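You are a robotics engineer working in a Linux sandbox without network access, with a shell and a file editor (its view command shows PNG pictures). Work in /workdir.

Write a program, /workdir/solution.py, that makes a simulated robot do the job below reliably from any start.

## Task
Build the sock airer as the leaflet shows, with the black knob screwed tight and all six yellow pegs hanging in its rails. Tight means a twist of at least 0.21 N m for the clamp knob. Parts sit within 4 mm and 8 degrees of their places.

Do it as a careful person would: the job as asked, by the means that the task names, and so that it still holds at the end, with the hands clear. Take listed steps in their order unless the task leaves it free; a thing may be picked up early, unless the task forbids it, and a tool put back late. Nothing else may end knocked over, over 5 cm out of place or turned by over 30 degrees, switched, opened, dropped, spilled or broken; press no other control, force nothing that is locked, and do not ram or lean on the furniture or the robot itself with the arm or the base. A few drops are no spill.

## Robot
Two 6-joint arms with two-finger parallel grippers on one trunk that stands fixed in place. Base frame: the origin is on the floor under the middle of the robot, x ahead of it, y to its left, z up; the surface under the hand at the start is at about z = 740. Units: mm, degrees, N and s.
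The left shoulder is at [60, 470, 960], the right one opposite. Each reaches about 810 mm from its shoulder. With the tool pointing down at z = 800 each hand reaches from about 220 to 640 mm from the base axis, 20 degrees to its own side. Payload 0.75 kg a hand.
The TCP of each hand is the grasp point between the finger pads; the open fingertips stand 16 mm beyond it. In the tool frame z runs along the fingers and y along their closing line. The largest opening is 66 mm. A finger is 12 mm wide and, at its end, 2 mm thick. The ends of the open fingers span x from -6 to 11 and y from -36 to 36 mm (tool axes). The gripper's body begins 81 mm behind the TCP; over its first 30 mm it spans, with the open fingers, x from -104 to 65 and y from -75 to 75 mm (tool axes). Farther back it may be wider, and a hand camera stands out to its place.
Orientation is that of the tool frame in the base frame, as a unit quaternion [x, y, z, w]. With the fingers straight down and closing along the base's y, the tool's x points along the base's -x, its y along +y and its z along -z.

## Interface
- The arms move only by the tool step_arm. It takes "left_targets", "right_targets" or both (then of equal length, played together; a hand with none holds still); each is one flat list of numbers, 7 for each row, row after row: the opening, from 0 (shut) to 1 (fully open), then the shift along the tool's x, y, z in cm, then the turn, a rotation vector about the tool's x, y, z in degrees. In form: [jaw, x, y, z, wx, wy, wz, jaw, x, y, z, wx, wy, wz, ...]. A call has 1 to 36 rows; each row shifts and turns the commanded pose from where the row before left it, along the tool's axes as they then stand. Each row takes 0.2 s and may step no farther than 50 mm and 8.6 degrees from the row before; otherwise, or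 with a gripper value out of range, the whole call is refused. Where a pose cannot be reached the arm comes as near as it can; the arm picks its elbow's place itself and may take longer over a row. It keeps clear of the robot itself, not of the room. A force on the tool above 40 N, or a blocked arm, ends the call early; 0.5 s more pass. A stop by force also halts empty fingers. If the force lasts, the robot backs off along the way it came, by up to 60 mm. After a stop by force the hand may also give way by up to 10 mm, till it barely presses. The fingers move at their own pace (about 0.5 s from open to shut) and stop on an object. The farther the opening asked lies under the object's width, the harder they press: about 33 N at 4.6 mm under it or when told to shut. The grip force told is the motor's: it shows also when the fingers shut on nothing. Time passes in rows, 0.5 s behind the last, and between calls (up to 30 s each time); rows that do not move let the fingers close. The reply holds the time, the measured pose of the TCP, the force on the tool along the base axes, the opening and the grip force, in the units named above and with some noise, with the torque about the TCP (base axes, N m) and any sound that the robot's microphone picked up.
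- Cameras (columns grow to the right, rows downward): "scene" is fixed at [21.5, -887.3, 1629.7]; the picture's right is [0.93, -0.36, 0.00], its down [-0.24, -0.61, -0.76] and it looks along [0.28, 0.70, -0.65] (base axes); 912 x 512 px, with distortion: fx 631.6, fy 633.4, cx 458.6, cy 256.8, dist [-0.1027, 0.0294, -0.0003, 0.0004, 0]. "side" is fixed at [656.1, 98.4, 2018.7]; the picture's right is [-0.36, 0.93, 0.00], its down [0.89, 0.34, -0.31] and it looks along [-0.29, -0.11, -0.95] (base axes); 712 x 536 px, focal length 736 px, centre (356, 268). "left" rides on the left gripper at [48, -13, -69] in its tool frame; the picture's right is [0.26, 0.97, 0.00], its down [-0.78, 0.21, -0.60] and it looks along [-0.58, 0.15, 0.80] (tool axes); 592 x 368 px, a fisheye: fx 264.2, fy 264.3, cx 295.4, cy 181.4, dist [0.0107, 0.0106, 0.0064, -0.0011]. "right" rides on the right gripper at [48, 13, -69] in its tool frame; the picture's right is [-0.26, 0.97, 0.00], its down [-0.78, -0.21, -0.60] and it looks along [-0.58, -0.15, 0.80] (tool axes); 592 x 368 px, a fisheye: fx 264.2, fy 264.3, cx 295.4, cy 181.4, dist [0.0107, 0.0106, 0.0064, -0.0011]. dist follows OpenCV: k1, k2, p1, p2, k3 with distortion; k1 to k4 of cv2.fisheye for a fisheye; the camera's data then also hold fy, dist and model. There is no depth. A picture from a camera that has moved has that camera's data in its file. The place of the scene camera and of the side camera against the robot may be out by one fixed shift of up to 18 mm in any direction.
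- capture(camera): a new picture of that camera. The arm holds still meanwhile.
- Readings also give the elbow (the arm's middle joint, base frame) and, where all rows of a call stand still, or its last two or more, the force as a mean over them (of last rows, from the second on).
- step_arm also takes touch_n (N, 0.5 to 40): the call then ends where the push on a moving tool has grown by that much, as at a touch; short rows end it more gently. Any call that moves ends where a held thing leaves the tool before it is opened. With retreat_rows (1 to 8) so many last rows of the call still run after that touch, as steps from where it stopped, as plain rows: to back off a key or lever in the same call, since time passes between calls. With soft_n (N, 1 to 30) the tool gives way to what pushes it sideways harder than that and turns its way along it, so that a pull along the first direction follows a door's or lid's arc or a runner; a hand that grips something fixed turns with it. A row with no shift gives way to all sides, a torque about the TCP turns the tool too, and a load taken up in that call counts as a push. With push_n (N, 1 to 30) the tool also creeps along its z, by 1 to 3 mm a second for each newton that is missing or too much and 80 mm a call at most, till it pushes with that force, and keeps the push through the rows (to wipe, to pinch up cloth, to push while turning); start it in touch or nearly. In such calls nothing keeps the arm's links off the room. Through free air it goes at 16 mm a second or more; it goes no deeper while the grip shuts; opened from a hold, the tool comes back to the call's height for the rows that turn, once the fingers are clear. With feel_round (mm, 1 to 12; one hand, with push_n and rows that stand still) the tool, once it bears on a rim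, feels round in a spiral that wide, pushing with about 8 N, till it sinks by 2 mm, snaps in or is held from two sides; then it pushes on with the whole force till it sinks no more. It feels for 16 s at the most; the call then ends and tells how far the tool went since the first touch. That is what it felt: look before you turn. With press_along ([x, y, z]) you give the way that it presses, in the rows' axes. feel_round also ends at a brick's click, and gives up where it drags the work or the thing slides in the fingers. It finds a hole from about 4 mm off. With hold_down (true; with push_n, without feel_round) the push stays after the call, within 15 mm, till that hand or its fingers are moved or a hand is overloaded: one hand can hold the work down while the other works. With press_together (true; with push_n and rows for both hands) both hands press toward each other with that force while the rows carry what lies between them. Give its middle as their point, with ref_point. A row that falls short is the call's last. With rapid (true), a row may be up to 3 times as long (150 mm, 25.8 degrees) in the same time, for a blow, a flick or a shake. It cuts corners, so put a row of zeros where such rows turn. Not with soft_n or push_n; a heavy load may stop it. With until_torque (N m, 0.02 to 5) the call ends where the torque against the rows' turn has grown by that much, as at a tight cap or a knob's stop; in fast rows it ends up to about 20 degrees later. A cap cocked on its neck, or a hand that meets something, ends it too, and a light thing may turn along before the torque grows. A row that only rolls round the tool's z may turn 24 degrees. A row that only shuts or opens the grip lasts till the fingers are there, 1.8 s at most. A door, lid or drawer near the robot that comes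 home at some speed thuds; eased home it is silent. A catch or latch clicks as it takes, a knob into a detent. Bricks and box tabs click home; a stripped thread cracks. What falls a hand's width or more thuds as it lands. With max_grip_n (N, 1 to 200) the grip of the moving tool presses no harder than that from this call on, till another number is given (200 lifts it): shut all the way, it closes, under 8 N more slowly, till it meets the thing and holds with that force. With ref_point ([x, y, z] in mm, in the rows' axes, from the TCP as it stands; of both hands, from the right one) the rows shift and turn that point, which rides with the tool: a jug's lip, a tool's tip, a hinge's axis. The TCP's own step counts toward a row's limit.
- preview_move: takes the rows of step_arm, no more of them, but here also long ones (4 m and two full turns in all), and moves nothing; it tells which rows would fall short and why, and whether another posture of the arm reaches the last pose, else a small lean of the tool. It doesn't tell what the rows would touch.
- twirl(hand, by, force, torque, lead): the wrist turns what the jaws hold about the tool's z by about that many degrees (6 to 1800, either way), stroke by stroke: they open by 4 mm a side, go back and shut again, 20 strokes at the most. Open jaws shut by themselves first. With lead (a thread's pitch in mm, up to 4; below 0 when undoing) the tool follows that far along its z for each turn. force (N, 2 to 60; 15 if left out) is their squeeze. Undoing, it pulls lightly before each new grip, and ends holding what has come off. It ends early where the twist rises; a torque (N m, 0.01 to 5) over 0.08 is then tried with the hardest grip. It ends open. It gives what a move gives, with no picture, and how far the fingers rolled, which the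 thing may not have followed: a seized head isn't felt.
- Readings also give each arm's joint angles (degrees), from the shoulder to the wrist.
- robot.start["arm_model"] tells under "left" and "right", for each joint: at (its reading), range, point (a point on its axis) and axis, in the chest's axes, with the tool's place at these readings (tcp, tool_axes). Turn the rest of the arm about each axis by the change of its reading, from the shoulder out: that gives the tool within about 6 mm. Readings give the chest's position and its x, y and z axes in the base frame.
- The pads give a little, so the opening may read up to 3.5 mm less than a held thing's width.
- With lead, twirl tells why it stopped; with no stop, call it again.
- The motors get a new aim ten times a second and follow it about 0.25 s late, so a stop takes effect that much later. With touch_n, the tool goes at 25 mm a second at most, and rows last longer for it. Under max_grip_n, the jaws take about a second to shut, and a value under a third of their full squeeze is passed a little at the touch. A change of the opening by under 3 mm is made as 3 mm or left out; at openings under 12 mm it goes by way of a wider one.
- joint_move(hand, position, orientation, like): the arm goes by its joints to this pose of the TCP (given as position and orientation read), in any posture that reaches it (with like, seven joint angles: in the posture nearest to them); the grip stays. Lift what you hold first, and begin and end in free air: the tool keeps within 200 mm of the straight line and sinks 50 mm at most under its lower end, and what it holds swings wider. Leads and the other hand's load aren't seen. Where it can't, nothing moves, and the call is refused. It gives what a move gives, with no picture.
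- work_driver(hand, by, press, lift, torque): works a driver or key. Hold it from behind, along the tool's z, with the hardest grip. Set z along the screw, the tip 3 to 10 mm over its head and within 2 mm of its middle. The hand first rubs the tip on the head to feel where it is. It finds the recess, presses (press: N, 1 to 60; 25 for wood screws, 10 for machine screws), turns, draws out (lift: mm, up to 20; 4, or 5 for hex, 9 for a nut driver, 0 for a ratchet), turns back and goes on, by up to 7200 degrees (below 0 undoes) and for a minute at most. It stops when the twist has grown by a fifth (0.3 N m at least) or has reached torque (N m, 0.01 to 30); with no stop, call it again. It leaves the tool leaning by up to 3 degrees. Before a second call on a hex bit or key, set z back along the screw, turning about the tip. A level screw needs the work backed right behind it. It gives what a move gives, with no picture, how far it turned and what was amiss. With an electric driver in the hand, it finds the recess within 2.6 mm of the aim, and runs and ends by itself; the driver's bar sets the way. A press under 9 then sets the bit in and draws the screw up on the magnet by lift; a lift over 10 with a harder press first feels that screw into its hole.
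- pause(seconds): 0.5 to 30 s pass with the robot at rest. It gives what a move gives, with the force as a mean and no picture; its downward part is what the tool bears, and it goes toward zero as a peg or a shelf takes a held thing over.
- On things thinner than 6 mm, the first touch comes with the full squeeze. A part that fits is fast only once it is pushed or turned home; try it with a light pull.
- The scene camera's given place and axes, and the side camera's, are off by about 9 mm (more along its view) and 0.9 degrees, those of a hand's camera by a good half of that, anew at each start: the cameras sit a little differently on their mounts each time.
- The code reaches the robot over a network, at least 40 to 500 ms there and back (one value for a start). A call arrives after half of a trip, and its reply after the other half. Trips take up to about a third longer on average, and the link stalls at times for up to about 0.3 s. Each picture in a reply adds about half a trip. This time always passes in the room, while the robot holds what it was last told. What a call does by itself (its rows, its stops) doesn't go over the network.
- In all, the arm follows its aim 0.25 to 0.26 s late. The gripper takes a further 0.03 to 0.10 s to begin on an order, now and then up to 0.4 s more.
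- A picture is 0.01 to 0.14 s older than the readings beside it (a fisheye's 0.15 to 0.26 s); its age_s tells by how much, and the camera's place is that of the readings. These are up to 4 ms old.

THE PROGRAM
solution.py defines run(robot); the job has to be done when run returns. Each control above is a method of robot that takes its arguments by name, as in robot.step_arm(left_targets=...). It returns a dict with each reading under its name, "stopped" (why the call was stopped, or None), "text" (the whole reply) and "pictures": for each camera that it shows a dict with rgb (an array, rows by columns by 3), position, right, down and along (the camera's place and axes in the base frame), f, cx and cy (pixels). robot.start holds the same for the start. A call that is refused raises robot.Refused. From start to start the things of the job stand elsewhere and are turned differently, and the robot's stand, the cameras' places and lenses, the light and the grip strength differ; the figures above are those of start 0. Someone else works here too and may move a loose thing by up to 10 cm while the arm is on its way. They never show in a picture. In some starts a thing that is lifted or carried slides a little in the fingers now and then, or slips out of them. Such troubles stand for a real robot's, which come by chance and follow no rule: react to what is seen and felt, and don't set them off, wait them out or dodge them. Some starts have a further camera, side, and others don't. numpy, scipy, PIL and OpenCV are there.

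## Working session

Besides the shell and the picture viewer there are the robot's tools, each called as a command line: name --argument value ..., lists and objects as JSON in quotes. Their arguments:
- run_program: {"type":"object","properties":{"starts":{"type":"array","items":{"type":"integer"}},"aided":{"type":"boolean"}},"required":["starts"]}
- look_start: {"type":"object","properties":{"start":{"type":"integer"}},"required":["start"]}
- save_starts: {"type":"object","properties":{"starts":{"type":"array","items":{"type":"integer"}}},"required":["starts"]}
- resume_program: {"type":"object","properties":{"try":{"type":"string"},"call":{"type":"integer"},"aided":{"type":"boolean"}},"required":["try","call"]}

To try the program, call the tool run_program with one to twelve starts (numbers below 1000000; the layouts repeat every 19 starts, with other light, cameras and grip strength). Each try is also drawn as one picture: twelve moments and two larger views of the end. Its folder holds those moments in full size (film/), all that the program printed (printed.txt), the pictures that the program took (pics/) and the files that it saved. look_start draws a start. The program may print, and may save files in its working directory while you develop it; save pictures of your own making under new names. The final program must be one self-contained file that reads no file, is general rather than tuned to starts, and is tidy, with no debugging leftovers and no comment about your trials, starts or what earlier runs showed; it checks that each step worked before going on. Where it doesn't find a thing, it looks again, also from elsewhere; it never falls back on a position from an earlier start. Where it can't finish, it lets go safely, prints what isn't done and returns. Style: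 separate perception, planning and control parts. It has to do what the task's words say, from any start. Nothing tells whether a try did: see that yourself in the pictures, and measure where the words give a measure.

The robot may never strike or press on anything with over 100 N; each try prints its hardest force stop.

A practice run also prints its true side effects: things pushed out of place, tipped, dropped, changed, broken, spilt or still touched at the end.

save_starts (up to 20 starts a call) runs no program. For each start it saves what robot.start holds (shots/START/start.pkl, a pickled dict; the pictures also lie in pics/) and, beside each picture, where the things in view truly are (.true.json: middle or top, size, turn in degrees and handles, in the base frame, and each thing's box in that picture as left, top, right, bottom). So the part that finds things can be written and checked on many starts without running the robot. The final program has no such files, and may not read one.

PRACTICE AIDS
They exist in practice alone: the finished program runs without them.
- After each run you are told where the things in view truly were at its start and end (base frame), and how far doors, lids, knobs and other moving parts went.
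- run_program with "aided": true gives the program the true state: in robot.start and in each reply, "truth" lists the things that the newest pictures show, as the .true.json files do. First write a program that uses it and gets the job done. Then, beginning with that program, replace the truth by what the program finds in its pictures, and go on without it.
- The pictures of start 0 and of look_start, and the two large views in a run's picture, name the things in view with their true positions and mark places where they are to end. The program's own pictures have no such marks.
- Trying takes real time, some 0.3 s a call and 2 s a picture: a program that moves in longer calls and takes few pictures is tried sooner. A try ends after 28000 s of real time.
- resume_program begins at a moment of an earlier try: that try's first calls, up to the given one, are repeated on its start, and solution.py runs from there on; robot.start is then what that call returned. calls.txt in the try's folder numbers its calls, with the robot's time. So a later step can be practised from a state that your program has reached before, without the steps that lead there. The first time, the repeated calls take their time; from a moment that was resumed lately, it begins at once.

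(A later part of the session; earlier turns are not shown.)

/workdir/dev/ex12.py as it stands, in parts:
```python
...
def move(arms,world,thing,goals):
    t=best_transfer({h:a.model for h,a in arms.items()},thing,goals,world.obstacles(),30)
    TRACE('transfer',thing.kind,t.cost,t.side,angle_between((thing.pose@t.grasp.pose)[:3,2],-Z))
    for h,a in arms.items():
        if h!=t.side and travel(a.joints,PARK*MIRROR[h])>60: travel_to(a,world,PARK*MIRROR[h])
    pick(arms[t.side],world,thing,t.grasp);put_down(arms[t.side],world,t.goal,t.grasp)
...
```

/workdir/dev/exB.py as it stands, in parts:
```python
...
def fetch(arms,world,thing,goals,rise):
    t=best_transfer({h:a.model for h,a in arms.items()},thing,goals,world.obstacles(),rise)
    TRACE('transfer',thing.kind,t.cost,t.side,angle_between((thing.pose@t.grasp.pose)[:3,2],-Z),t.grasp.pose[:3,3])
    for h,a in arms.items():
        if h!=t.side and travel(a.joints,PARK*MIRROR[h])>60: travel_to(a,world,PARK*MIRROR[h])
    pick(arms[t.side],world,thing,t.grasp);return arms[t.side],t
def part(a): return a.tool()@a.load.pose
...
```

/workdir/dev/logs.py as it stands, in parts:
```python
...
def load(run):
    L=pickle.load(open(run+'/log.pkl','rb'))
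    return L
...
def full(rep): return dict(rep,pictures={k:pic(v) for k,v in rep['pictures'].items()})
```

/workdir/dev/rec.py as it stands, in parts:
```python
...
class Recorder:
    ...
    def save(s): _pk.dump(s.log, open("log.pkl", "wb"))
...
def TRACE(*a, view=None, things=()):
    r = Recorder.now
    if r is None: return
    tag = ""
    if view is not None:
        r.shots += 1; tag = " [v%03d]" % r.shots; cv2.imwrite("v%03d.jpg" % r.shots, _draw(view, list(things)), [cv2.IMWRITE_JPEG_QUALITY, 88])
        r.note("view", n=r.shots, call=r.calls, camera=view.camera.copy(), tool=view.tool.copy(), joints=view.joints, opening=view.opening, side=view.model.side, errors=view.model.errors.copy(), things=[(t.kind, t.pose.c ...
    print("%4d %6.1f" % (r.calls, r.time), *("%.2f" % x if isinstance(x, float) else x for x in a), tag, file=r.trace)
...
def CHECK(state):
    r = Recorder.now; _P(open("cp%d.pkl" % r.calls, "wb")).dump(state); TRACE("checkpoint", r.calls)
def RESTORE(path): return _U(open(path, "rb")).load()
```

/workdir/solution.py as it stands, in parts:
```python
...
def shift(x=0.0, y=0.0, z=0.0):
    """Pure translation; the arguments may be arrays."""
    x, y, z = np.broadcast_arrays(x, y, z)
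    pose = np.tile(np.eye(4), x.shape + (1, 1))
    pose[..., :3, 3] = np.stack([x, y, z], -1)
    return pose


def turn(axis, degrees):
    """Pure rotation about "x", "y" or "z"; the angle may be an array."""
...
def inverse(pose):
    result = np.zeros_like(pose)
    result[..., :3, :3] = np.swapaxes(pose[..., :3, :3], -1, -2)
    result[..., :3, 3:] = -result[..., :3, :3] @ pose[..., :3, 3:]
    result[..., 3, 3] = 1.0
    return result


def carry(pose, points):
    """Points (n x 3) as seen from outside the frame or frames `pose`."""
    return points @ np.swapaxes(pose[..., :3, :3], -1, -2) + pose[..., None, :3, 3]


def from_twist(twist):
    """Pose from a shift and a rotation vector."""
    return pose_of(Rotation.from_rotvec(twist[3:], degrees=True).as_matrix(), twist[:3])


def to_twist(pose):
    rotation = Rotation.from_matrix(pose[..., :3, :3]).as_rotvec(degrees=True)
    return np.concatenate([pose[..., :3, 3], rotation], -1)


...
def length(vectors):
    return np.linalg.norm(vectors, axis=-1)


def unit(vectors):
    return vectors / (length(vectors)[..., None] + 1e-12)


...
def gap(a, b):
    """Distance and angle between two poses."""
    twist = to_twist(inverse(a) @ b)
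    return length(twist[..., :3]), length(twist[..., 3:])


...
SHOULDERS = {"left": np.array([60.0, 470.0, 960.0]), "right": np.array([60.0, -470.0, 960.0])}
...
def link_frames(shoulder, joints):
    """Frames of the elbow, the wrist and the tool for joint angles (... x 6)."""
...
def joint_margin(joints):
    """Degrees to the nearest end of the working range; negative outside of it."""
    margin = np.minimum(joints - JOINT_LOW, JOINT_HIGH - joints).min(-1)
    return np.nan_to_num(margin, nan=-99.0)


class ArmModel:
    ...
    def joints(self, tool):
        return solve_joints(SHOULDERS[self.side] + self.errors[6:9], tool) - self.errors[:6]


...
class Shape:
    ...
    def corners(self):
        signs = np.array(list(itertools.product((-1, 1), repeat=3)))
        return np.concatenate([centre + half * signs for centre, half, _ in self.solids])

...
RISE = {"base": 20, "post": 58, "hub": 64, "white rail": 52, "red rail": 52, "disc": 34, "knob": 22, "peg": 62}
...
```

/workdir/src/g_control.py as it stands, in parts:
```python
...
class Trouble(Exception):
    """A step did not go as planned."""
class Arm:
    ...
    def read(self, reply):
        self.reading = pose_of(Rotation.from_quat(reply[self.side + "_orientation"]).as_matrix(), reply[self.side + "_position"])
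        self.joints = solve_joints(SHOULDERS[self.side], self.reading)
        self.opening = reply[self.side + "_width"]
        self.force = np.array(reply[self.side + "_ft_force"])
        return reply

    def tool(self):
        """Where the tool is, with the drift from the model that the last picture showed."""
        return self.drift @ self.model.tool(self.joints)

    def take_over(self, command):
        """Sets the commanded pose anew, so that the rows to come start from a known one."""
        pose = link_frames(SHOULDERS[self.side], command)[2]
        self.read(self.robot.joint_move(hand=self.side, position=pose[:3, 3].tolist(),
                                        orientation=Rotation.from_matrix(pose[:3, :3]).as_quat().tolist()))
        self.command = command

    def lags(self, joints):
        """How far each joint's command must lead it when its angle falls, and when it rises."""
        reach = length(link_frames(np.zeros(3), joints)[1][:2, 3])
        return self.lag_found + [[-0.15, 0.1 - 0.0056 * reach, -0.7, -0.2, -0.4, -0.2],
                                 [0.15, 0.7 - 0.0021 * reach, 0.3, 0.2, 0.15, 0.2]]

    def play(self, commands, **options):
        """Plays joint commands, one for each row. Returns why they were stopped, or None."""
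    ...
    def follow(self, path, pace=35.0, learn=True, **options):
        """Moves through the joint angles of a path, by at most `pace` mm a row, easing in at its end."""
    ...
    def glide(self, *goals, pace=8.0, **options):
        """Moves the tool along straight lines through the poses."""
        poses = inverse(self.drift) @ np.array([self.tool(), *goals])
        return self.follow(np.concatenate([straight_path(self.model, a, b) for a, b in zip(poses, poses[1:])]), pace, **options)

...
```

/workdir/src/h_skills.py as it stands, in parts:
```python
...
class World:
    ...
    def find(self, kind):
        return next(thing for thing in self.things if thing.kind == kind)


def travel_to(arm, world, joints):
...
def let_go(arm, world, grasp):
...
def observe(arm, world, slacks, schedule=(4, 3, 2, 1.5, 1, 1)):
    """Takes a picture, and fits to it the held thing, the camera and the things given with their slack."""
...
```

```bash
cd /workdir; cat src/f_grasps.py src/g_control.py src/h_skills.py; cat dev/rec.py dev/exB.py dev/ex16.py
```

```text
# ======================================================================================
# Planning: grasps, and ways to bring a thing to its place
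# ======================================================================================

Grasp = collections.namedtuple("Grasp", "pose width opening")
Transfer = collections.namedtuple("Transfer", "cost side grasp goal")

PAD = np.array([3.8, 0.0, 11.0])
BACK_OFF = 45.0
SQUARE, ROUND = np.arange(0, 360, 90), np.arange(0, 360, 15)

# For each kind: the points where the pads may go, the closing directions, and the width there.
GRIPS = {
    "base": ([(0, 0, 36)], SQUARE, 32),
    "post": ([(0, 0, 135), (0, 0, 100), (0, 0, 65)], SQUARE, 18),
    "hub": ([(0, 0, 8)], SQUARE, 54),
    "white rail": ([(x, 0, 9) for x in (28, -28, 40, -40)], (0, 180), 25),
    "red rail": ([(x, 0, 9) for x in (28, -28, 40, -40)], (0, 180), 25),
    "disc": ([(0, 0, 7.5)], ROUND, 49.5),
    "knob": ([(0, 0, 13)], ROUND, 31),
    "peg": ([(0, 0, 58)], SQUARE, 19),
}
# How far a part is lifted out of its seat, and how far above it the part is brought.
RISE = {"base": 20, "post": 58, "hub": 64, "white rail": 52, "red rail": 52, "disc": 34, "knob": 22, "peg": 62}


@functools.cache
def grasps_of(kind):
    """Tool poses in the thing's frame, and how much each is disliked."""
    points, yaws, _ = GRIPS[kind]
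    poses, costs = [], []
    for (rank, point), yaw, tilt in itertools.product(enumerate(points), yaws, np.arange(-135, 136, 7.5)):
        pose = shift(*point) @ turn("z", yaw) @ POINTING_DOWN @ turn("y", tilt) @ shift(*-PAD)
        lowest = carry(pose, np.array(finger_section(16, 0, 0, 0)))[:, 2].min()
        poses.append(shift(z=max(0, 2.5 - lowest)) @ pose)
        costs.append((tilt / 25) ** 2 + 0.6 * (tilt > 0) + 0.4 * (rank // 2 if "rail" in kind else rank))
    return np.array(poses), np.array(costs)


def make_grasp(kind, index):
    width = GRIPS[kind][2]
    return Grasp(grasps_of(kind)[0][index], width, min(width + 13, 66))


def handling_costs(model, thing, obstacles, rise, allowed=True):
    """For each grasp, the cost of taking or leaving the thing where it is; inf where impossible."""
    tools = thing.pose @ grasps_of(thing.kind)[0]
    costs = np.full(len(tools), np.inf)
    index = np.nonzero(allowed & (joint_margin(model.joints(tools)) > 1))[0]
    tools = tools[index]
    stations = [tools] + [shift(z=rise * k) @ tools for k in (0.3, 0.6, 1)] + [tools @ shift(z=-BACK_OFF * k) for k in (0.4, 1)]
    joints = model.joints(np.array(stations))
    margin = joint_margin(joints).min(0)
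    able = (margin > 1) & (np.abs(joints - joints[0]).max((0, 2)) < 40)
    if able.any():
        body = Body(model, make_grasp(thing.kind, 0).opening)
        room = body.clearance(obstacles.plus(thing), joints[:, able])
        lowest = room.min(0)
        costs[index[able]] = np.where(lowest > 0, 8 / (margin[able] + 3) + 2 / (lowest + 1) + 8 / (np.abs(room[[3, 5]].min(0)) + 2), np.inf)
    return costs


def best_transfer(models, thing, goals, obstacles, rise):
    """The best arm, grasp and goal pose to move the thing in one go; None if there is no way."""
    others, best = obstacles.without(thing), None
    for side, model in models.items():
        taking = handling_costs(model, thing, others, RISE[thing.kind] if thing.kind == "post" else 30) + grasps_of(thing.kind)[1]
        for goal in goals if np.isfinite(taking).any() else ():
            costs = taking + handling_costs(model, Thing(thing.kind, goal), others, rise, np.isfinite(taking))
            if costs.min() < (best.cost if best else np.inf):
                best = Transfer(costs.min(), side, make_grasp(thing.kind, costs.argmin()), goal)
    return best


# ======================================================================================
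# Control: one arm
# ======================================================================================

class Trouble(Exception):
    """A step did not go as planned."""


class Arm:
    """Sends an arm its rows, keeps track of the commanded pose and makes up for the joints' lag."""

    def __init__(self, robot, side):
        self.robot, self.side, self.model = robot, side, ArmModel(side)
        self.jaw = 1.0
        self.load = None
        self.drift = np.eye(4)
        self.lag_found = np.zeros((2, 6))
        self.rising = np.zeros(6, int)
        self.read(robot.start)
        self.camera_mount = inverse(self.reading) @ camera_pose(robot.start["pictures"][side])
        self.take_over(self.joints)

    def read(self, reply):
        self.reading = pose_of(Rotation.from_quat(reply[self.side + "_orientation"]).as_matrix(), reply[self.side + "_position"])
        self.joints = solve_joints(SHOULDERS[self.side], self.reading)
        self.opening = reply[self.side + "_width"]
        self.force = np.array(reply[self.side + "_ft_force"])
        return reply

    def tool(self):
        """Where the tool is, with the drift from the model that the last picture showed."""
        return self.drift @ self.model.tool(self.joints)

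    def take_over(self, command):
        """Sets the commanded pose anew, so that the rows to come start from a known one."""
        pose = link_frames(SHOULDERS[self.side], command)[2]
        self.read(self.robot.joint_move(hand=self.side, position=pose[:3, 3].tolist(),
                                        orientation=Rotation.from_matrix(pose[:3, :3]).as_quat().tolist()))
        self.command = command

    def lags(self, joints):
        """How far each joint's command must lead it when its angle falls, and when it rises."""
        reach = length(link_frames(np.zeros(3), joints)[1][:2, 3])
        return self.lag_found + [[-0.15, 0.1 - 0.0056 * reach, -0.7, -0.2, -0.4, -0.2],
                                 [0.15, 0.7 - 0.0021 * reach, 0.3, 0.2, 0.15, 0.2]]

    def play(self, commands, **options):
        """Plays joint commands, one for each row. Returns why they were stopped, or None."""
        for first in range(0, len(commands), 36):
            chunk = np.array([self.command, *commands[first:first + 36]])
            poses = link_frames(SHOULDERS[self.side], chunk)[2]
            steps = to_twist(inverse(poses[:-1]) @ poses[1:]) * [0.1, 0.1, 0.1, 1, 1, 1]
            rows = np.insert(steps, 0, self.jaw, axis=1).ravel().tolist()
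            reply = self.read(self.robot.step_arm(**{self.side + "_targets": rows}, **options))
            self.command = chunk[-1]
            if reply["stopped"] or "push_n" in options:
                self.take_over(self.joints + self.lags(self.joints).mean(0))
                return reply["stopped"]
        return None

    def follow(self, path, pace=35.0, learn=True, **options):
        """Moves through the joint angles of a path, by at most `pace` mm a row, easing in at its end."""
        corners = np.array([self.joints, *path])
        if joint_margin(corners[1:]).min() < -6:
            raise Trouble("a pose is out of reach")
        passed = np.append(0, np.cumsum(travel(corners[:-1], corners[1:]) + 1e-6))
        marks, step = [passed[-1]], min(pace, 3.0)
        while marks[0] > step:
            marks.insert(0, marks[0] - step)
            step = min(pace, 1.8 * step)
        marks = np.union1d(marks, passed[1:]) if len(path) < 6 else np.array(marks)
        wanted = np.stack([np.interp(marks, passed, column) for column in corners.T], 1)
        commands, turned = [self.command], self.joints.copy()
        for joints in wanted:
            moved = np.abs(joints - turned) > 0.04
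            self.rising = np.where(moved, joints > turned, self.rising)
            turned = np.where(moved, joints, turned)
            commands += small_steps(commands[-1], joints + self.lags(joints)[self.rising, range(6)])
        stopped = self.play(commands[1:], **options)
        if learn and not stopped:
            self.lag_found[self.rising, range(6)] += 0.7 * np.clip(corners[-1] - self.joints, -0.6, 0.6)
        return stopped

    def glide(self, *goals, pace=8.0, **options):
        """Moves the tool along straight lines through the poses."""
        poses = inverse(self.drift) @ np.array([self.tool(), *goals])
        return self.follow(np.concatenate([straight_path(self.model, a, b) for a, b in zip(poses, poses[1:])]), pace, **options)

    def set_opening(self, opening, **options):
        self.jaw = float(np.clip(opening / 66, 0, 1))
        self.play([self.command] * 2, **options)

    def look(self):
        picture = self.robot.capture(camera=self.side)["pictures"][self.side]
        joints = solve_joints(SHOULDERS[self.side], camera_pose(picture) @ inverse(self.camera_mount))
        return View(picture, self.model, joints, self.opening)


def camera_pose(picture):
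    axes = np.array([picture["right"], picture["down"], picture["along"]]).T
    return pose_of(Rotation.from_matrix(axes).as_matrix(), picture["position"])


def small_steps(start, goal):
    """Joint commands from one to another, close enough together for single rows."""
    distance, angle = gap(*link_frames(np.zeros(3), np.array([start, goal]))[2])
    return list(np.linspace(start, goal, int(max(distance / 42, angle / 7.5)) + 2)[1:])


# ======================================================================================
# Control: taking things, putting them down and seating them
# ======================================================================================

class World:
    """What is known of the table: its ground, and the things that are not in a hand."""

    def __init__(self, things, ground):
        self.things, self.ground = things, ground

    def obstacles(self):
        return Obstacles(self.things, self.ground)

    def find(self, kind):
        return next(thing for thing in self.things if thing.kind == kind)


def travel_to(arm, world, joints):
    arm.drift = np.eye(4)
    path = plan_path(Body(arm.model, arm.opening, arm.load), world.obstacles(), arm.joints, joints)
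    if path is None:
        raise Trouble("no clear path")
    stopped = arm.follow(path[1:], 22 if arm.load else 36, learn=False)
    if stopped:
        raise Trouble(stopped)


def close_in(arm, goal, tolerance=1.0, tries=3):
    for _ in range(tries):
        stopped = arm.glide(goal)
        TRACE("close_in", (arm.tool() - goal)[:3, 3], gap(arm.tool(), goal)[1])
        if stopped:
            raise Trouble(stopped)
        if gap(arm.tool(), goal)[0] < tolerance:
            return


def pick(arm, world, thing, grasp):
    arm.jaw = grasp.opening / 66
    travel_to(arm, world, arm.model.joints(thing.pose @ grasp.pose @ shift(z=-BACK_OFF)))
    close_in(arm, thing.pose @ grasp.pose @ shift(z=-BACK_OFF + 15), 9)
    view, before = arm.look(), thing.pose
    support = adjust([view], {thing: freedom(thing, shift(*thing.middle()), [4, 4, 0.5, 0.2, 0.2, 8])}, (6, 4, 3, 2, 1.5, 1, 1),
                     screens=world.things, view_spreads=STILL)[thing]
    TRACE("pick look", thing.kind, support, to_twist(inverse(before) @ thing.pose), view=view, things=world.things)
    close_in(arm, thing.pose @ grasp.pose @ shift(z=-8), 2)
    close_in(arm, thing.pose @ grasp.pose, 9)
    offset = to_twist(inverse(arm.tool()) @ thing.pose @ grasp.pose)
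    arm.set_opening(0)
    TRACE("gripped", arm.opening, offset, arm.force)
    world.things.remove(thing)
    arm.load = Thing(thing.kind, from_twist(offset * [1, 0, 1, 0, 1, 0]) @ inverse(grasp.pose))
    stopped = arm.glide(shift(z=RISE[thing.kind] if thing.kind == "post" else 30) @ arm.tool(), learn=False)
    TRACE("lifted", stopped, arm.opening, arm.force)


def see_load(arm, view):
    """Fits the held thing in a picture, hides it there and returns the support."""
    held = Thing(arm.load.kind, view.tool @ arm.load.pose)
    slack = freedom(held, view.tool @ shift(*PAD), [1.5, 0.5, 1.5, 0.7, 3, 1])
    support = adjust([view], {held: slack}, (4, 3, 2, 1.5, 1, 1), view_spreads=STILL)[held]
    before, arm.load.pose = arm.load.pose, inverse(view.tool) @ held.pose
    TRACE("load", support, to_twist(inverse(shift(*PAD)) @ arm.load.pose @ inverse(before) @ shift(*PAD)), view=view, things=[held])
    view.hidden |= view.covered_by(held.hulls())
    return support


def let_go(arm, world, grasp):
    thing = Thing(arm.load.kind, arm.tool() @ arm.load.pose)
    arm.set_opening(grasp.opening)
    arm.load = None
    world.things.append(thing)
    arm.glide(arm.tool() @ shift(z=-BACK_OFF), pace=12, learn=False)
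    return thing


def put_down(arm, world, goal, grasp):
    travel_to(arm, world, arm.model.joints(shift(z=30) @ goal @ inverse(arm.load.pose)))
    see_load(arm, arm.look())
    tool = goal @ inverse(arm.load.pose)
    close_in(arm, shift(z=8) @ tool, 2)
    close_in(arm, shift(z=-1.5) @ tool, 9)
    thing = let_go(arm, world, grasp)
    thing.pose = goal
    view = arm.look()
    support = adjust([view], {thing: freedom(thing, shift(*thing.middle()), [4, 4, 0.5, 0.2, 0.2, 8])}, (6, 4, 3, 2, 1.5, 1, 1),
                     screens=world.things, view_spreads=STILL)[thing]
    TRACE("put down", thing.kind, support, to_twist(inverse(goal) @ thing.pose), view=view, things=world.things)
    return thing


CLOSE_SPREADS = np.array([1.5, 1.5, 1.2, 0.25, 0.25, 0.25])


def observe(arm, world, slacks, schedule=(4, 3, 2, 1.5, 1, 1)):
    """Takes a picture, and fits to it the held thing, the camera and the things given with their slack."""
    view = arm.look()
    if arm.load:
        see_load(arm, view)
    before = {thing: thing.pose for thing in slacks}
    support = adjust([view], {thing: freedom(thing, thing.pose, slack) for thing, slack in slacks.items()}, schedule,
                     screens=world.things, view_spreads=CLOSE_SPREADS)
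    arm.drift = view.tool @ inverse(arm.model.tool(view.joints))
    TRACE("observe", to_twist(inverse(arm.model.tool(view.joints)) @ view.tool), *[f"| {t.kind} {support[t]:.2f} {to_twist(inverse(before[t]) @ t.pose)}" for t in slacks],
          view=view, things=list(slacks) + ([Thing(arm.load.kind, view.tool @ arm.load.pose)] if arm.load else []))
    return support

# ---- dev only: recorder -------------------------------------------------------------
import pickle as _pk, time as _tm, traceback as _tb, os as _os, sys as _sys, io as _io
np.set_printoptions(suppress=True, linewidth=200, precision=2)
cv2.setNumThreads(1)
class Recorder:
    now = None
    def __init__(s, robot, first=0):
        s._r = robot; s.start = robot.start; s.Refused = robot.Refused; s.calls = first; s.time = robot.start.get("time")
        s.log = [("start", {}, s._strip(robot.start))]; s.trace = open("trace.txt", "w", buffering=1); s.shots = 0; Recorder.now = s
    def _strip(s, rep):
        out = dict(rep)
        out["pictures"] = {k: dict(v, rgb=cv2.imencode(".png", v["rgb"], [cv2.IMWRITE_PNG_COMPRESSION, 1])[1]) for k, v in rep.get("pictures", {}).items()}
        return out
    def note(s, tag, **kw): s.log.append(("note", dict(kw, tag=tag), None))
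    def __getattr__(s, name):
        if name.startswith("__"): raise AttributeError(name)
        def call(**kw):
            s.calls += 1
            try: rep = getattr(s._r, name)(**kw)
            except s.Refused as e:
                s.log.append((name, kw, str(e))); TRACE("REFUSED", name, str(e)); raise
            s.time = rep.get("time", s.time)
            extra = [l for l in rep["text"].split("\n") if not l.startswith(("time", "left", "right", "chest"))]
            if extra and name != "capture": TRACE("says", name, extra)
            s.log.append((name, kw, s._strip(rep))); return rep
        return call
    def save(s): _pk.dump(s.log, open("log.pkl", "wb"))
def _draw(v, things, sc=2, gamma=.8):
    im = cv2.resize((255 * (v.image[..., ::-1] / 255) ** gamma).astype(np.uint8), None, fx=sc, fy=sc, interpolation=cv2.INTER_CUBIC)
    for t in things:
        s = EdgeSamples.of(v, t, things)
        if len(s.points) < 2: continue
        s.match(1)
        for p, o, w in zip(s.pixels, s.offsets, s.weights): cv2.circle(im, tuple(np.round(((p + .5) * sc - .5) * 16).astype(int)), int(7 * sc), (255, 0, 255) if w > 0 and abs(o) < .9 else (255, 255, 0), -1, cv2.LINE_AA, 4)
    return im[::-1, ::-1].copy()
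def TRACE(*a, view=None, things=()):
    r = Recorder.now
    if r is None: return
    tag = ""
    if view is not None:
        r.shots += 1; tag = " [v%03d]" % r.shots; cv2.imwrite("v%03d.jpg" % r.shots, _draw(view, list(things)), [cv2.IMWRITE_JPEG_QUALITY, 88])
        r.note("view", n=r.shots, call=r.calls, camera=view.camera.copy(), tool=view.tool.copy(), joints=view.joints, opening=view.opening, side=view.model.side, errors=view.model.errors.copy(), things=[(t.kind, t.pose.copy()) for t in things])
    print("%4d %6.1f" % (r.calls, r.time), *("%.2f" % x if isinstance(x, float) else x for x in a), tag, file=r.trace)
class _P(_pk.Pickler):
    def persistent_id(s, o):
        if isinstance(o, Recorder): return "robot"
        if isinstance(o, Shape): return "shape:" + next(k for k, v in SHAPES.items() if v is o)
        if isinstance(o, type) and globals().get(o.__name__) is o: return "class:" + o.__name__
class _U(_pk.Unpickler):
    def persistent_load(s, p): return Recorder.now if p == "robot" else SHAPES[p[6:]] if p.startswith("shape:") else globals()[p[6:]]
    def find_class(s, m, n): return globals()[n] if m == "__main__" else super().find_class(m, n)
def CHECK(state):
    r = Recorder.now; _P(open("cp%d.pkl" % r.calls, "wb")).dump(state); TRACE("checkpoint", r.calls)
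def RESTORE(path): return _U(open(path, "rb")).load()
PARK=np.array([5,-25,110,0,90,0.]);MIRROR={'left':np.ones(6),'right':np.array([-1,1,1,-1,1,-1.])}
def fetch(arms,world,thing,goals,rise):
    t=best_transfer({h:a.model for h,a in arms.items()},thing,goals,world.obstacles(),rise)
    TRACE('transfer',thing.kind,t.cost,t.side,angle_between((thing.pose@t.grasp.pose)[:3,2],-Z),t.grasp.pose[:3,3])
    for h,a in arms.items():
        if h!=t.side and travel(a.joints,PARK*MIRROR[h])>60: travel_to(a,world,PARK*MIRROR[h])
    pick(arms[t.side],world,thing,t.grasp);return arms[t.side],t
def part(a): return a.tool()@a.load.pose
def tools(a,*poses): return [p@inverse(a.load.pose) for p in poses]
def off(a,ref): return to_twist(inverse(ref)@part(a))
ENTRY={'post':45,'hub':52,'white rail':40,'red rail':31,'disc':22,'knob':12,'peg':50}
def stack(world,kinds): return [t for t in world.things if t.kind in kinds]
def run(robot):
    r=Recorder(robot,112)
    try:
        arms,world,t=RESTORE('/workdir/runs/014_start2/cp112.pkl');a=arms[t.side];base=world.find('base')
        rel=inverse(base.pose)@t.goal;mouth=lambda:base.pose@rel@shift(z=45)
        c=np.array([1,1,0.]);lean=from_twist(np.r_[0,0,0,unit(np.cross(Z,c))*4])
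        P=lambda s,z,l=lean:tools(a,mouth()@shift(*(c*s+Z*z))@l)[0]
        a.glide(P(-2.5,18),learn=False);close_in(a,P(-2.5,8),9)
        observe(a,world,{base:[.3,.3,.3,.1,.1,1]})
        a.glide(P(-2.5,-2),P(2.5,-5),pace=2.5,learn=False);TRACE('slid',off(a,mouth()),a.force)
        a.glide(P(1,-8,np.eye(4)),pace=6,learn=False);TRACE('upright',off(a,mouth()),a.force)
        a.glide(P(0,-48,np.eye(4)),pace=5,learn=False);TRACE('down',off(a,mouth()),a.force)
        post=let_go(a,world,t.grasp);post.pose=base.pose@rel
        observe(a,world,{base:[.3,.3,.3,.1,.1,1],post:[.3,.3,3,1,1,2]})
        CHECK((arms,world))
        built=[base,post]
        for kind,z in (('hub',150),('white rail',162),('red rail',162),('disc',180)):
            thing=world.find(kind)
            turns=turn('z',[0,90,180,270]) if kind!='disc' else turn('z',np.arange(0,360,45))
            if kind=='red rail': turns=wrel@shift(z=-162)@turn('z',[90,270])
            a,t=fetch(arms,world,thing,post.pose@shift(z=z)@turns,RISE[kind])
            rel=inverse(post.pose)@t.goal;wrel=rel if kind=='white rail' else None;e=ENTRY[kind]
            P=lambda z:tools(a,post.pose@rel@shift(z=z))[0]
            back=shift(*(a.tool()*0+P(0))[:3,0]*[-32,-32,0])
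            slack={p:[.3,.3,.3,.1,.1,1] if p is base else [.4,.4,.5,.5,.5,1.5] for p in built}
            travel_to(a,world,a.model.joints(back@P(e+20)));observe(a,world,slack)
            a.glide(P(e+18),learn=False);close_in(a,P(e+8),9);observe(a,world,slack);TRACE('before',off(a,post.pose@rel))
            a.glide(P(e-8),pace=3,learn=False);TRACE('entered',off(a,post.pose@rel),e,a.force)
            a.glide(P(-3),pace=4,learn=False);TRACE('down',off(a,post.pose@rel),a.force)
            p=let_go(a,world,t.grasp);p.pose=post.pose@rel;built.append(p);slack[p]=[.4,.4,4,1,1,3]
            observe(a,world,slack)
            CHECK((arms,world))
    finally: r.save()
```

View /workdir/start0/pics/000_scene.png

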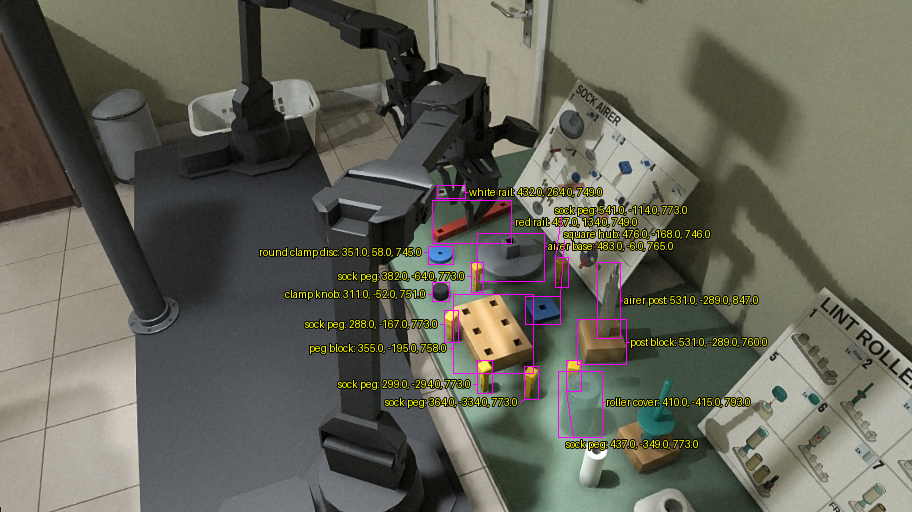

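```bash
cd /workdir; cat dev/lib.py dev/t6.py dev/t13.py dev/ex6.py dev/ex14.py dev/ex15.py; ls runs; cat shots/0/pics/000_scene.true.json 2>/dev/null | head -c 1800; ls shots/0 shots/0/pics
```

```text
import sys,glob,pickle,time,json
sys.path[:0]=['/workdir/dev','/workdir']
exec(compile(''.join(open(f).read() for f in sorted(glob.glob('/workdir/src/*.py'))),'/workdir/all.py','exec'))
open('/workdir/all.py','w').write(''.join(open(f).read() for f in sorted(glob.glob('/workdir/src/*.py'))))
from logs import load,full,pic
from mont import mont
np.set_printoptions(suppress=True,linewidth=220,precision=2)
cv2.setNumThreads(1)
KIND={'airer base':'base','airer post':'post','square hub':'hub','white rail':'white rail','red rail':'red rail','sock peg':'peg','round clamp disc':'disc','clamp knob':'knob','peg block':'peg block','post block':'post block','roller cover':'cover'}
def tcp(rep,h): return pose_of(Rotation.from_quat(rep[h+'_orientation']).as_matrix(),rep[h+'_position'])
def campose(p): return pose_of(Rotation.from_matrix(np.c_[p['right'],p['down'],p['along']]).as_matrix(),p['position'])
def survey_views(run,use_cam=True):
    L=load(run);models={h:ArmModel(h) for h in SIDES};views=[];st=L[0][2];truth={}
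    rm={h:inverse(tcp(st,h))@campose(st['pictures'][h]) for h in SIDES}
    for n,k,r in L:
        if isinstance(r,dict):
            for t in r.get('truth',[]): truth.setdefault((t['name'],round(t['centre'][0]/8),round(t['centre'][1]/8)),t)
        if n in('step_arm','start'): last=r
        if n=='capture':
            h=k['camera'];p=pic(r['pictures'][h]);T=campose(p)@inverse(rm[h]) if use_cam else tcp(last,h)
            views.append(View(p,models[h],solve_joints(SHOULDERS[h],T),last[h+'_width']))
    return models,views,list(truth.values())
def truth_things(truth):
    return [Thing(KIND[t['name']],shift(*t['centre'][:2],t['foot_top_z'][0])@turn('z',t['yaw'])) for t in truth if t['name'] in KIND and t['tilt']<5]
def draw(v,things,sc=2,gamma=.8,match=False):
    im=cv2.resize((255*(v.image[...,::-1]/255)**gamma).astype(np.uint8),None,fx=sc,fy=sc,interpolation=cv2.INTER_CUBIC)
    for t in things:
        s=EdgeSamples.of(v,t,things)
        if len(s.points)<2: continue
        s.match(1)
        for p,o,w in zip(s.pixels,s.offsets,s.weights): cv2.circle(im,tuple(np.round(((p+.5)*sc-.5)*16).astype(int)),int(6*sc),(255,0,255) if w>0 and abs(o)<.9 or not match else (255,255,0),-1,cv2.LINE_AA,4)
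    return im[::-1,::-1].copy()
def calibrated(run):
    models,views,truth=survey_views(run);e,c,th=pickle.load(open('/workdir/dev/cal7.pkl','rb'))[run]
    for h in SIDES: models[h].errors=e[h].copy()
    for v,cc in zip(views,c): v.place(cc);v.mask_fingers()
    return models,views,[Thing(k,p) for k,p in th],truth
def compare(things,truth):
    tt=[t for t in truth if t['name'] in KIND];A=[];B=[]
    for t in things:
        if t.kind in('base','hub','disc','red rail','white rail','post block'):
            c=[x for x in tt if KIND[x['name']]==t.kind]
            if c: A.append(t.middle()[:2]);B.append(c[0]['centre'][:2])
    A=np.array(A);B=np.array(B);a=A-A.mean(0);b=B-B.mean(0);th=np.degrees(np.arctan2((a[:,0]*b[:,1]-a[:,1]*b[:,0]).sum(),(a*b).sum()))
    G=shift(*B.mean(0))@turn('z',th)@shift(*-A.mean(0));out=[]
    for t in things:
        c=[x for x in tt if KIND[x['name']]==t.kind];m=carry(G,t.middle()[None])[0]
        if not c: continue
        x=min(c,key=lambda x:length(m[:2]-x['centre'][:2]));p=360/len(symmetries(t.kind));dy=(heading((G@t.pose)[:3,0])-x['yaw']+p/2)%p-p/2
        e=length(m[:2]-x['centre'][:2])
        if e>2.5 or (p>20 and abs(dy)>7) or (t.pose[2,2]<.9)!=(x['tilt']>20): out.append(f"{t.kind} {e:.1f}mm {dy:.0f}deg up{t.pose[2,2]:.1f}/{x['tilt']}")
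    return f'n={len(things)} gauge {B.mean(0)-A.mean(0)} {th:.1f}',out
def topview(g,things):
    im=np.zeros(g.heights.shape+(3,),np.uint8);im[g.table]=(0,80,0);hm=cv2.applyColorMap(np.clip(g.heights*.9,0,255).astype(np.uint8),cv2.COLORMAP_JET);im[g.heights>0]=hm[g.heights>0]
    im=cv2.resize(im,None,fx=3,fy=3,interpolation=cv2.INTER_NEAREST)
    for t in things:
        for h in t.hulls(): cv2.polylines(im,[cv2.convexHull((((h[:,:2]-g.origin)/g.step+.5)*3)[:,::-1].astype(np.int32))],True,(255,255,255))
    return im[::-1,::-1].copy()
exec(open('/workdir/dev/lib.py').read())
from multiprocessing import Pool
def one(run):
    t0=time.time();models,views,truth=survey_views(run)
    calibrate(views);t1=time.time();DEBUG.clear()
    things=find_things(views,KIT+FURNISHINGS,[]);t2=time.time()
    adjust(views,{t:lying_freedom(t,5,5) for t in things},(1.5,1,1),calibrate=True)
    g=Ground(views,things)
    print(run[9:],round(t1-t0),round(t2-t1),round(time.time()-t2),*compare(things,truth),'\n   ',[(k,np.array(v).tolist()) for k,v in DEBUG if k in('leaflet','knob','cover')])
    pickle.dump((models,things,g),open(run+'/world.pkl','wb'))
    return topview(g,things)
with Pool(2) as p: mont(p.map(one,sorted(glob.glob(sys.argv[1]))),'view/a.png',3,1)
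exec(open('/workdir/dev/lib.py').read())
def logged_views(run):
    L=load(run);out={}
    for n,k,r in L:
        if n=='capture': p=pic(r['pictures'][k['camera']])
        if n=='note' and k['tag']=='view':
            m=ArmModel(k['side']);m.errors=k['errors'];out[k['n']]=(View(p,m,k['joints'],k['opening']),[Thing(*t) for t in k['things']],k)
    return out
if __name__=='__main__':
  V=logged_views('runs/012_start2');ims=[]
  for n in (1,2,7):
    v,th,k=V[n];sc=5
    im=cv2.resize((255*(v.image[...,::-1]/255)**.5).astype(np.uint8),None,fx=sc,fy=sc,interpolation=cv2.INTER_CUBIC)
    P=carry(v.tool,finger_outline(v.opening,v.model.mount()[:3,3])[0])
    for p in v.project(P): cv2.circle(im,tuple(np.round((p+.5)*sc-.5).astype(int)),2,(255,0,255),-1)
    for p in v.project(carry(v.tool,np.array([[x,s*v.opening/2,16] for x in(-6,11) for s in(1,-1)]))): cv2.circle(im,tuple(np.round((p+.5)*sc-.5).astype(int)),4,(0,255,255),-1)
    ims.append(im[::-1,::-1][150*sc:290*sc,160*sc:450*sc].copy())
  mont(ims[:2],'view/a.png',1,.9)
SURVEY=[([-60,0,100,5,76,-53],33),([-56,28,62,20,75,-100],66),([-37,41,39,-14,86,-135],66),([-29,36,45,0,86,-2],12),
        ([-32,35,48,11,86,134],33),([-11,35,46,2,99,67],66),([15,7,90,-13,90,116],50),([-20,-21,122,11,88,51],66)]
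PARK=[5,-25,110,0,90,0]
MIRROR={'left':np.ones(6),'right':np.array([-1,1,1,-1,1,-1.])}
def tcp(rep,h): return pose_of(Rotation.from_quat(rep[h+'_orientation']).as_matrix(),rep[h+'_position'])
class A:
    def __init__(s,r,h): s.r=r;s.h=h;s.aim=tcp(r.start,h);s.q=solve_joints(SHOULDERS[h],s.aim);s.jaw=1.
    def rows(s,qs,**kw):
        Ts=link_frames(SHOULDERS[s.h],np.array(qs))[2];tw=to_twist(inverse(np.concatenate([s.aim[None],Ts[:-1]]))@Ts);tw[:,:3]/=10
        s.rep=s.r.step_arm(**{s.h+'_targets':np.c_[np.full(len(tw),s.jaw),tw].ravel().tolist()},**kw);s.aim=Ts[-1];s.q=np.array(qs[-1],float)
        s.r.note('aim',h=s.h,q=s.q.copy())
        extra=[l for l in s.rep['text'].split('\n') if not l.startswith(('time','left','right','chest'))]
        if extra or s.rep['stopped']: print(extra,s.rep['stopped'])
    def go(s,q,hold=1,**kw):
        for n in range(1,80):
            qs=np.linspace(s.q,q,n+1);T=link_frames(SHOULDERS[s.h],qs)[2];d,a=gap(T[:-1],T[1:])
            if d.max()<40 and a.max()<8.3: break
        qs=list(qs[1:])+[qs[-1]]*hold
        for i in range(0,len(qs),36): s.rows(qs[i:i+36],**kw)
def survey(r):
    arms={h:A(r,h) for h in SIDES}
    arms['right'].go(PARK*MIRROR['right'],hold=0)
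    for h in SIDES:
        a=arms[h]
        for q,w in (SURVEY if h=='left' else SURVEY[::-1]):
            a.jaw=w/66;a.go(q*MIRROR[h]);r.capture(camera=h)
        a.jaw=1;a.go(PARK*MIRROR[h],hold=0)
    return arms
def run(robot):
    r=Recorder(robot)
    try: survey(r)
    finally: r.save()
def run(robot):
    r=Recorder(robot,99)
    try:
        models,things,g=RESTORE('/workdir/runs/007_start2/world.pkl');world=World(things,g)
        for t in things: t.shape=SHAPES[t.kind]
        st=_pk.load(open('/workdir/runs/007_start2/log.pkl','rb'))[0][2]
        arms={}
        for h in SIDES:
            r.start=dict(robot.start,pictures=st['pictures']);a=arms[h]=Arm(r,h);a.model=models[h]
            a.camera_mount=inverse(pose_of(Rotation.from_quat(st[h+'_orientation']).as_matrix(),st[h+'_position']))@camera_pose(st['pictures'][h])
        base=world.find('base');base.pose[:2,3]=356,47;world.find('disc').pose[:2,3]=298,302;world.find('knob').pose[:2,3]=293,372
        observe(arms['left'],world,{base:[5,5,.3,.1,.1,3]},(6,4,3,2,1.5,1,1))
        post=world.find('post')
        a,t=fetch(arms,world,post,base.pose@shift(z=POST_SEAT)@symmetries('post'),RISE['post'])
        rel=inverse(base.pose)@t.goal;mouth=lambda:base.pose@rel@shift(z=45)
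        travel_to(a,world,a.model.joints(tools(a,mouth()@shift(z=25))[0]))
        CHECK((arms,world,t))
        for k in range(5):
            a.glide(*tools(a,mouth()@shift(z=18)),learn=False)
            close_in(a,*tools(a,mouth()@shift(z=8)),9)
            observe(a,world,{base:[.3,.3,.3,.1,.1,1]})
            TRACE('before',off(a,mouth()))
            a.glide(*tools(a,mouth()@shift(z=3)),pace=3);TRACE('near',off(a,mouth()))
            a.glide(*tools(a,mouth()@shift(z=-5)),pace=3,learn=False);TRACE('after',off(a,mouth()),a.force)
            observe(a,world,{base:[.3,.3,.3,.1,.1,1]});TRACE('seen',off(a,mouth()))
    finally: r.save()
def corner(a,mouth,cx,cy,tilt,m,dip=3.5):
    c=np.array([cx,cy,0.]);lean=from_twist(np.r_[0,0,0,unit(np.cross(Z,c))*tilt]);low=np.tan(np.radians(tilt))*1.41*9
    P=lambda s,z,l=lean:tools(a,mouth()@shift(*(c*s+Z*z))@l)[0]
    return P,low
def run(robot):
    r=Recorder(robot,112)
    try:
        arms,world,t=RESTORE('/workdir/runs/014_start2/cp112.pkl');a=arms[t.side];base=world.find('base')
        rel=inverse(base.pose)@t.goal;mouth=lambda:base.pose@rel@shift(z=45)
        for k,d in enumerate([(1.5,0),(0,1.5),(-1.5,-1.5),(0,-2)]):
            a.glide(*tools(a,mouth()@shift(z=18)),learn=False)
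            close_in(a,*tools(a,mouth()@shift(z=8)),9)
            observe(a,world,{base:[.3,.3,.3,.1,.1,1]})
            a.glide(*tools(a,mouth()@shift(*d,2)),pace=3,learn=False);TRACE('near',off(a,mouth()))
            a.play([a.command]*3,push_n=4,feel_round=4,press_along=(-a.tool()[2,:3]).tolist());TRACE('after',off(a,mouth()),a.force)
            observe(a,world,{base:[.3,.3,.3,.1,.1,1]});TRACE('seen',off(a,mouth()))
            a.glide(shift(z=mouth()[2,3]+10-part(a)[2,3])@a.tool(),learn=False)
        for k,c in enumerate([(1,1),(1,-1),(-1,-1),(-1,1)]):
            P,low=corner(a,mouth,*c,5,2.5)
            a.glide(P(-2.5,18),learn=False)
            close_in(a,P(-2.5,8),9)
            observe(a,world,{base:[.3,.3,.3,.1,.1,1]})
            a.glide(P(-2.5,-2),pace=3,learn=False);TRACE('touch',c,off(a,mouth()),a.force)
            a.glide(P(2.5,-5),pace=2,learn=False);TRACE('slid',off(a,mouth()),a.force)
            a.glide(P(1,-8,np.eye(4)),pace=3,learn=False);TRACE('upright',off(a,mouth()),a.force)
            observe(a,world,{base:[.3,.3,.3,.1,.1,1]});TRACE('seen',off(a,mouth()))
            a.glide(shift(z=mouth()[2,3]+10-part(a)[2,3])@a.tool(),learn=False)
    finally: r.save()
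002_start0
003_start9
004_start10
004_start2
005_start10
007_start1007
007_start11
007_start123456
007_start2
007_start3
007_start39
007_start4
007_start5
007_start6
007_start7
007_start8
007_start9
008_start2
009_start2
010_start2
011_start2
012_start2
013_start2
014_start2
015_start2
016_start2
{"time_s": 0.0, "things": [{"name": "airer base", "centre": [483.0, -6.0, 765.0], "size": [140.0, 140.0, 50.0], "yaw": -94.0, "tilt": 0, "foot_top_z": [740.0, 790.0], "box": [477, 233, 544, 281]}, {"name": "airer post", "centre": [531.0, -289.0, 847.0], "size": [18.0, 18.0, 202.0], "yaw": -109.0, "tilt": 0, "foot_top_z": [746.0, 948.0], "box": [597, 262, 620, 338]}, {"name": "square hub", "centre": [476.0, -168.0, 746.0], "size": [54.0, 54.0, 12.0], "yaw": -4.0, "tilt": 0, "foot_top_z": [740.0, 752.0], "box": [525, 296, 560, 324]}, {"name": "white rail", "centre": [432.0, 264.0, 749.0], "size": [254.0, 25.0, 18.0], "yaw": 161.0, "tilt": 0, "foot_top_z": [740.0, 758.0], "box": [437, 185, 465, 198]}, {"name": "red rail", "centre": [457.0, 134.0, 749.0], "size": [200.0, 25.0, 18.0], "yaw": 12.0, "tilt": 0, "foot_top_z": [740.0, 758.0], "box": [432, 200, 511, 243]}, {"name": "sock peg", "centre": [541.0, -114.0, 773.0], "size": [20.0, 18.0, 66.0], "yaw": -82.0, "tilt": 0, "foot_top_z": [740.0, 806.0], "box": [555, 257, 568, 287]}, {"name": "sock peg", "centre": [288.0, -167.0, 773.0], "size": [20.0, 18.0, 66.0], "yaw": -146.0, "tilt": 0, "foot_top_z": [740.0, 806.0], "box": [444, 310, 458, 342]}, {"name": "sock peg", "centre": [299.0, -294.0, 773.0], "size": [20.0, 18.0, 66.0], "yaw": -83.0, "tilt": 0, "foot_top_z": [740.0, 806.0], "box": [477, 360, 492, 393]}, {"name": "sock peg", "centre": [364.0, -334.0, 773.0], "size": [20.0, 18.0, 66.0], "yaw": 34.0, "tilt": 0, "foot_top_z": [740.0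, 806.0], "box": [524, 366, 538, 399]}, {"name": "sock peg", "centre": [382.0, -64.0, 773.0], "size": [20.0, 18.0, 66.0], "yaw": -85.0, "tilt": 0, "foot_top_z": [740.0, 806.0], "box": [471, 262, 483, 292]}, {"name": "sock peg", "centre": [437.0, -349.0, 773.0], "size": [20.0, 18.0, 66.0], "yashots/0:
pics
start.pkl

shots/0/pics:
000_left.json
000_left.png
000_left.true.json
000_right.json
000_right.png
000_right.true.json
000_scene.json
000_scene.png
000_scene.true.json
000_side.json
000_side.png
000_side.true.json
```

```bash
cd /workdir
python - <<'EOF'
import re
p='/workdir/src/g_control.py';s=open(p).read()
s=s.replace('''        self.rising = np.zeros(6, int)
''','''        self.rising = np.full(6, 0.5)
''')
old=s[s.index('    def lags(self, joints):'):s.index('    def play(self')]
new='''    def lags(self, joints, rising):
        """How far each joint's command must lead it; `rising` is 1 as its angle rises, 0 as it falls."""
        reach = length(link_frames(np.zeros(3), joints)[1][:2, 3])
        down, up = self.lag_found + [[-0.15, 0.1 - 0.0056 * reach, -0.7, -0.2, -0.4, -0.2],
                                     [0.15, 0.7 - 0.0021 * reach, 0.3, 0.2, 0.15, 0.2]]
        return down + (up - down) * rising

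'''
s=s.replace(old,new)
s=s.replace('self.take_over(self.joints + self.lags(self.joints).mean(0))','self.take_over(self.joints + self.lags(self.joints, 0.5))')
s=s.replace('joints + self.lags(joints)[self.rising, range(6)])','joints + self.lags(joints, self.rising))')
s=s.replace('''            self.lag_found[self.rising, range(6)] += 0.7 * np.clip(corners[-1] - self.joints, -0.6, 0.6)
''','''            self.lag_found += 0.7 * np.clip(corners[-1] - self.joints, -0.6, 0.6) * [self.rising == 0, self.rising == 1]
''')
s=s.replace('''    def set_opening(self''','''    def nudge(self, point, *places, learn=False):
        """Brings a point of the tool (in its frame) through nearby places, without lifting it.

        Only the waist, the shoulder and the wrist's pitch move. No joint with much friction has to
        turn back, and a part that meets a rim is pressed on it without being pushed aside.
        """
        used, path = np.eye(6)[[0, 4, 1]], [self.joints]
        for place in places:
            here, *moved = carry(self.drift @ self.model.tool(path[-1] + [0 * used[0], *used]), point[None])[:, 0]
            slopes = (np.array(moved) - here).T
            change = np.linalg.solve(slopes.T @ slopes + 0.1 * np.eye(3), slopes.T @ (place - here))
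            if change[2] < 0:
                change = np.append(np.linalg.lstsq(slopes[:2, :2], (place - here)[:2], rcond=0.05)[0], 0)
            path.append(path[-1] + change @ used)
        self.rising[[2, 3, 5]] = 0.5
        return self.follow(path[1:], 3.0, learn)

    def set_opening(self''')
open(p,'w').write(s)

p='/workdir/src/h_skills.py';s=open(p).read()
s=s.replace('''    arm.drift = np.eye(4)
    path = plan_path''','''    arm.drift = np.eye(4)
    if joint_margin(joints) < -3:
        raise Trouble("a pose is out of reach")
    path = plan_path''')
s+='''

# How far above its seat a part first meets its counterpart, and how much it leans while it finds the hole.
ENTRY = {"post": 45, "hub": 52, "white rail": 40, "red rail": 31, "disc": 22, "knob": 12, "peg": 50}
LEAN = {"post": 5.5, "peg": 7.0}
STACK_SLACK = {"base": [0.3, 0.3, 0.3, 0.1, 0.1, 1]}


class Seat:
    """A place for a part, fixed to the thing that takes it."""

    def __init__(self, anchor, pose):
        self.anchor, self.relative = anchor, inverse(anchor.pose) @ pose

    def pose(self, lift=0.0):
        return self.anchor.pose @ self.relative @ shift(z=lift)


def miss(arm, pose):
    """Twist from a pose to that of the held part."""
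    return to_twist(inverse(pose) @ arm.tool() @ arm.load.pose)


def hold_at(arm, pose):
    return pose @ inverse(arm.load.pose)


def enter(arm, world, seat, slacks, attempt):
    """One attempt to start the held part in its hole or on its stud. Returns whether it is in."""
    kind = arm.load.kind
    entry, lean = ENTRY[kind], LEAN.get(kind, 0)
    outward = unit(seat.pose()[:3, 3] - SHOULDERS[arm.side]) @ seat.pose()[:3, :3]
    corner = sorted((X + Y, X - Y, Y - X, -X - Y), key=lambda way: -way @ outward)[attempt % 3]
    leaning = from_twist(np.append(0 * Z, unit(np.cross(Z, corner)) * lean))
    aside = -2.5 * corner if lean else 1.2 * corner * (attempt > 1)

    def place(across, height):
        return seat.pose(entry + height) @ shift(*across)

    def nudge(*stations, **options):
        arm.nudge(arm.load.pose[:3, 3], *(place(*station)[:3, 3] for station in stations), **options)
        TRACE("nudged", stations[-1], miss(arm, seat.pose(entry)), arm.force)

    arm.glide(hold_at(arm, place(aside, 20) @ leaning), learn=False)
    arm.glide(hold_at(arm, place(aside, 10) @ leaning))
    observe(arm, world, slacks)
    TRACE("hover", attempt, miss(arm, seat.pose(entry)))
    if gap(arm.tool(), hold_at(arm, place(aside, 10) @ leaning))[1] > 2 or length(miss(arm, place(aside, 10))[:2]) > 4:
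        arm.glide(hold_at(arm, place(aside, 18) @ leaning), learn=False)
        arm.glide(hold_at(arm, place(aside, 9) @ leaning))
        observe(arm, world, slacks)
        TRACE("hover", attempt, miss(arm, seat.pose(entry)))
    for height in (5, 3.5, 2.5):
        nudge((aside, height), learn=True)
        if length(miss(arm, place(aside, 0))[:2]) < 0.6:
            break
    if lean:
        nudge((aside, -3))
        nudge((aside, -3), (-aside, -5), (-0.6 * aside, -8))
    else:
        nudge((aside, -7))
    observe(arm, world, slacks)
    TRACE("seen", miss(arm, seat.pose(entry)))
    return miss(arm, seat.pose(entry))[2] < -3.5
'''
open(p,'w').write(s)
EOF
cat > dev/ex17.py <<'EOF'
def fix(arms):
    for a in arms.values(): a.rising=a.rising.astype(float)
def slacks_of(built): return {p:[.3,.3,.3,.1,.1,1] if p.kind=='base' else [.4,.4,.5,.5,.5,1.5] for p in built}
def insert(a,world,seat,built,t,reps=1):
    kind=a.load.kind;e=ENTRY[kind];slack=slacks_of(built)
    if kind not in LEAN:
        for b in (32,20,10,0):
            T=hold_at(a,seat.pose(e+16));T=shift(*T[:3,0]*[-b,-b,0])@T
            if joint_margin(a.model.joints(T))>1: break
        TRACE('offset',b);travel_to(a,world,a.model.joints(T));observe(a,world,slack)
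    elif kind=='peg': travel_to(a,world,a.model.joints(hold_at(a,seat.pose(e+20))));observe(a,world,slack)
    for rep in range(reps):
        for k in range(5):
            if enter(a,world,seat,slack,k+(rep if kind in LEAN else 0)): break
            a.glide(shift(z=14)@a.tool(),learn=False)
        else: raise Trouble('not in')
        TRACE('RESULT',kind,k)
        if rep<reps-1: a.glide(shift(z=20)@a.tool(),learn=False)
    a.glide(hold_at(a,seat.pose(e-10)),hold_at(a,seat.pose(-3)),pace=4,learn=False);TRACE('down',miss(a,seat.pose()),a.force)
    observe(a,world,slack);TRACE('down seen',miss(a,seat.pose()),a.force)
    p=let_go(a,world,t.grasp);p.pose=seat.pose();built.append(p);slack[p]=[.4,.4,4,1,1,3]
    observe(a,world,slack);return p
def run(robot):
    r=Recorder(robot,112)
    try:
        arms,world,t=RESTORE('/workdir/runs/014_start2/cp112.pkl');fix(arms);a=arms[t.side];base=world.find('base')
        built=[base];post=insert(a,world,Seat(base,t.goal),built,t,3)
        CHECK((arms,world,built))
        for kind,z in (('hub',150),('white rail',162),('red rail',162),('disc',180)):
            thing=world.find(kind)
            goals=post.pose@shift(z=z)@turn('z',[0,90,180,270] if kind!='disc' else np.arange(0,360,45))
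            if kind=='red rail': goals=built[-1].pose@turn('z',[90,270])
            a,t=fetch(arms,world,thing,goals,RISE[kind])
            insert(a,world,Seat(post,t.goal),built,t,3)
            CHECK((arms,world,built))
    finally: r.save()
EOF
cat src/*.py dev/rec.py dev/exB.py dev/ex17.py > solution.py; python -c "import ast;ast.parse(open('solution.py').read())"
```

```text
(no output)
```

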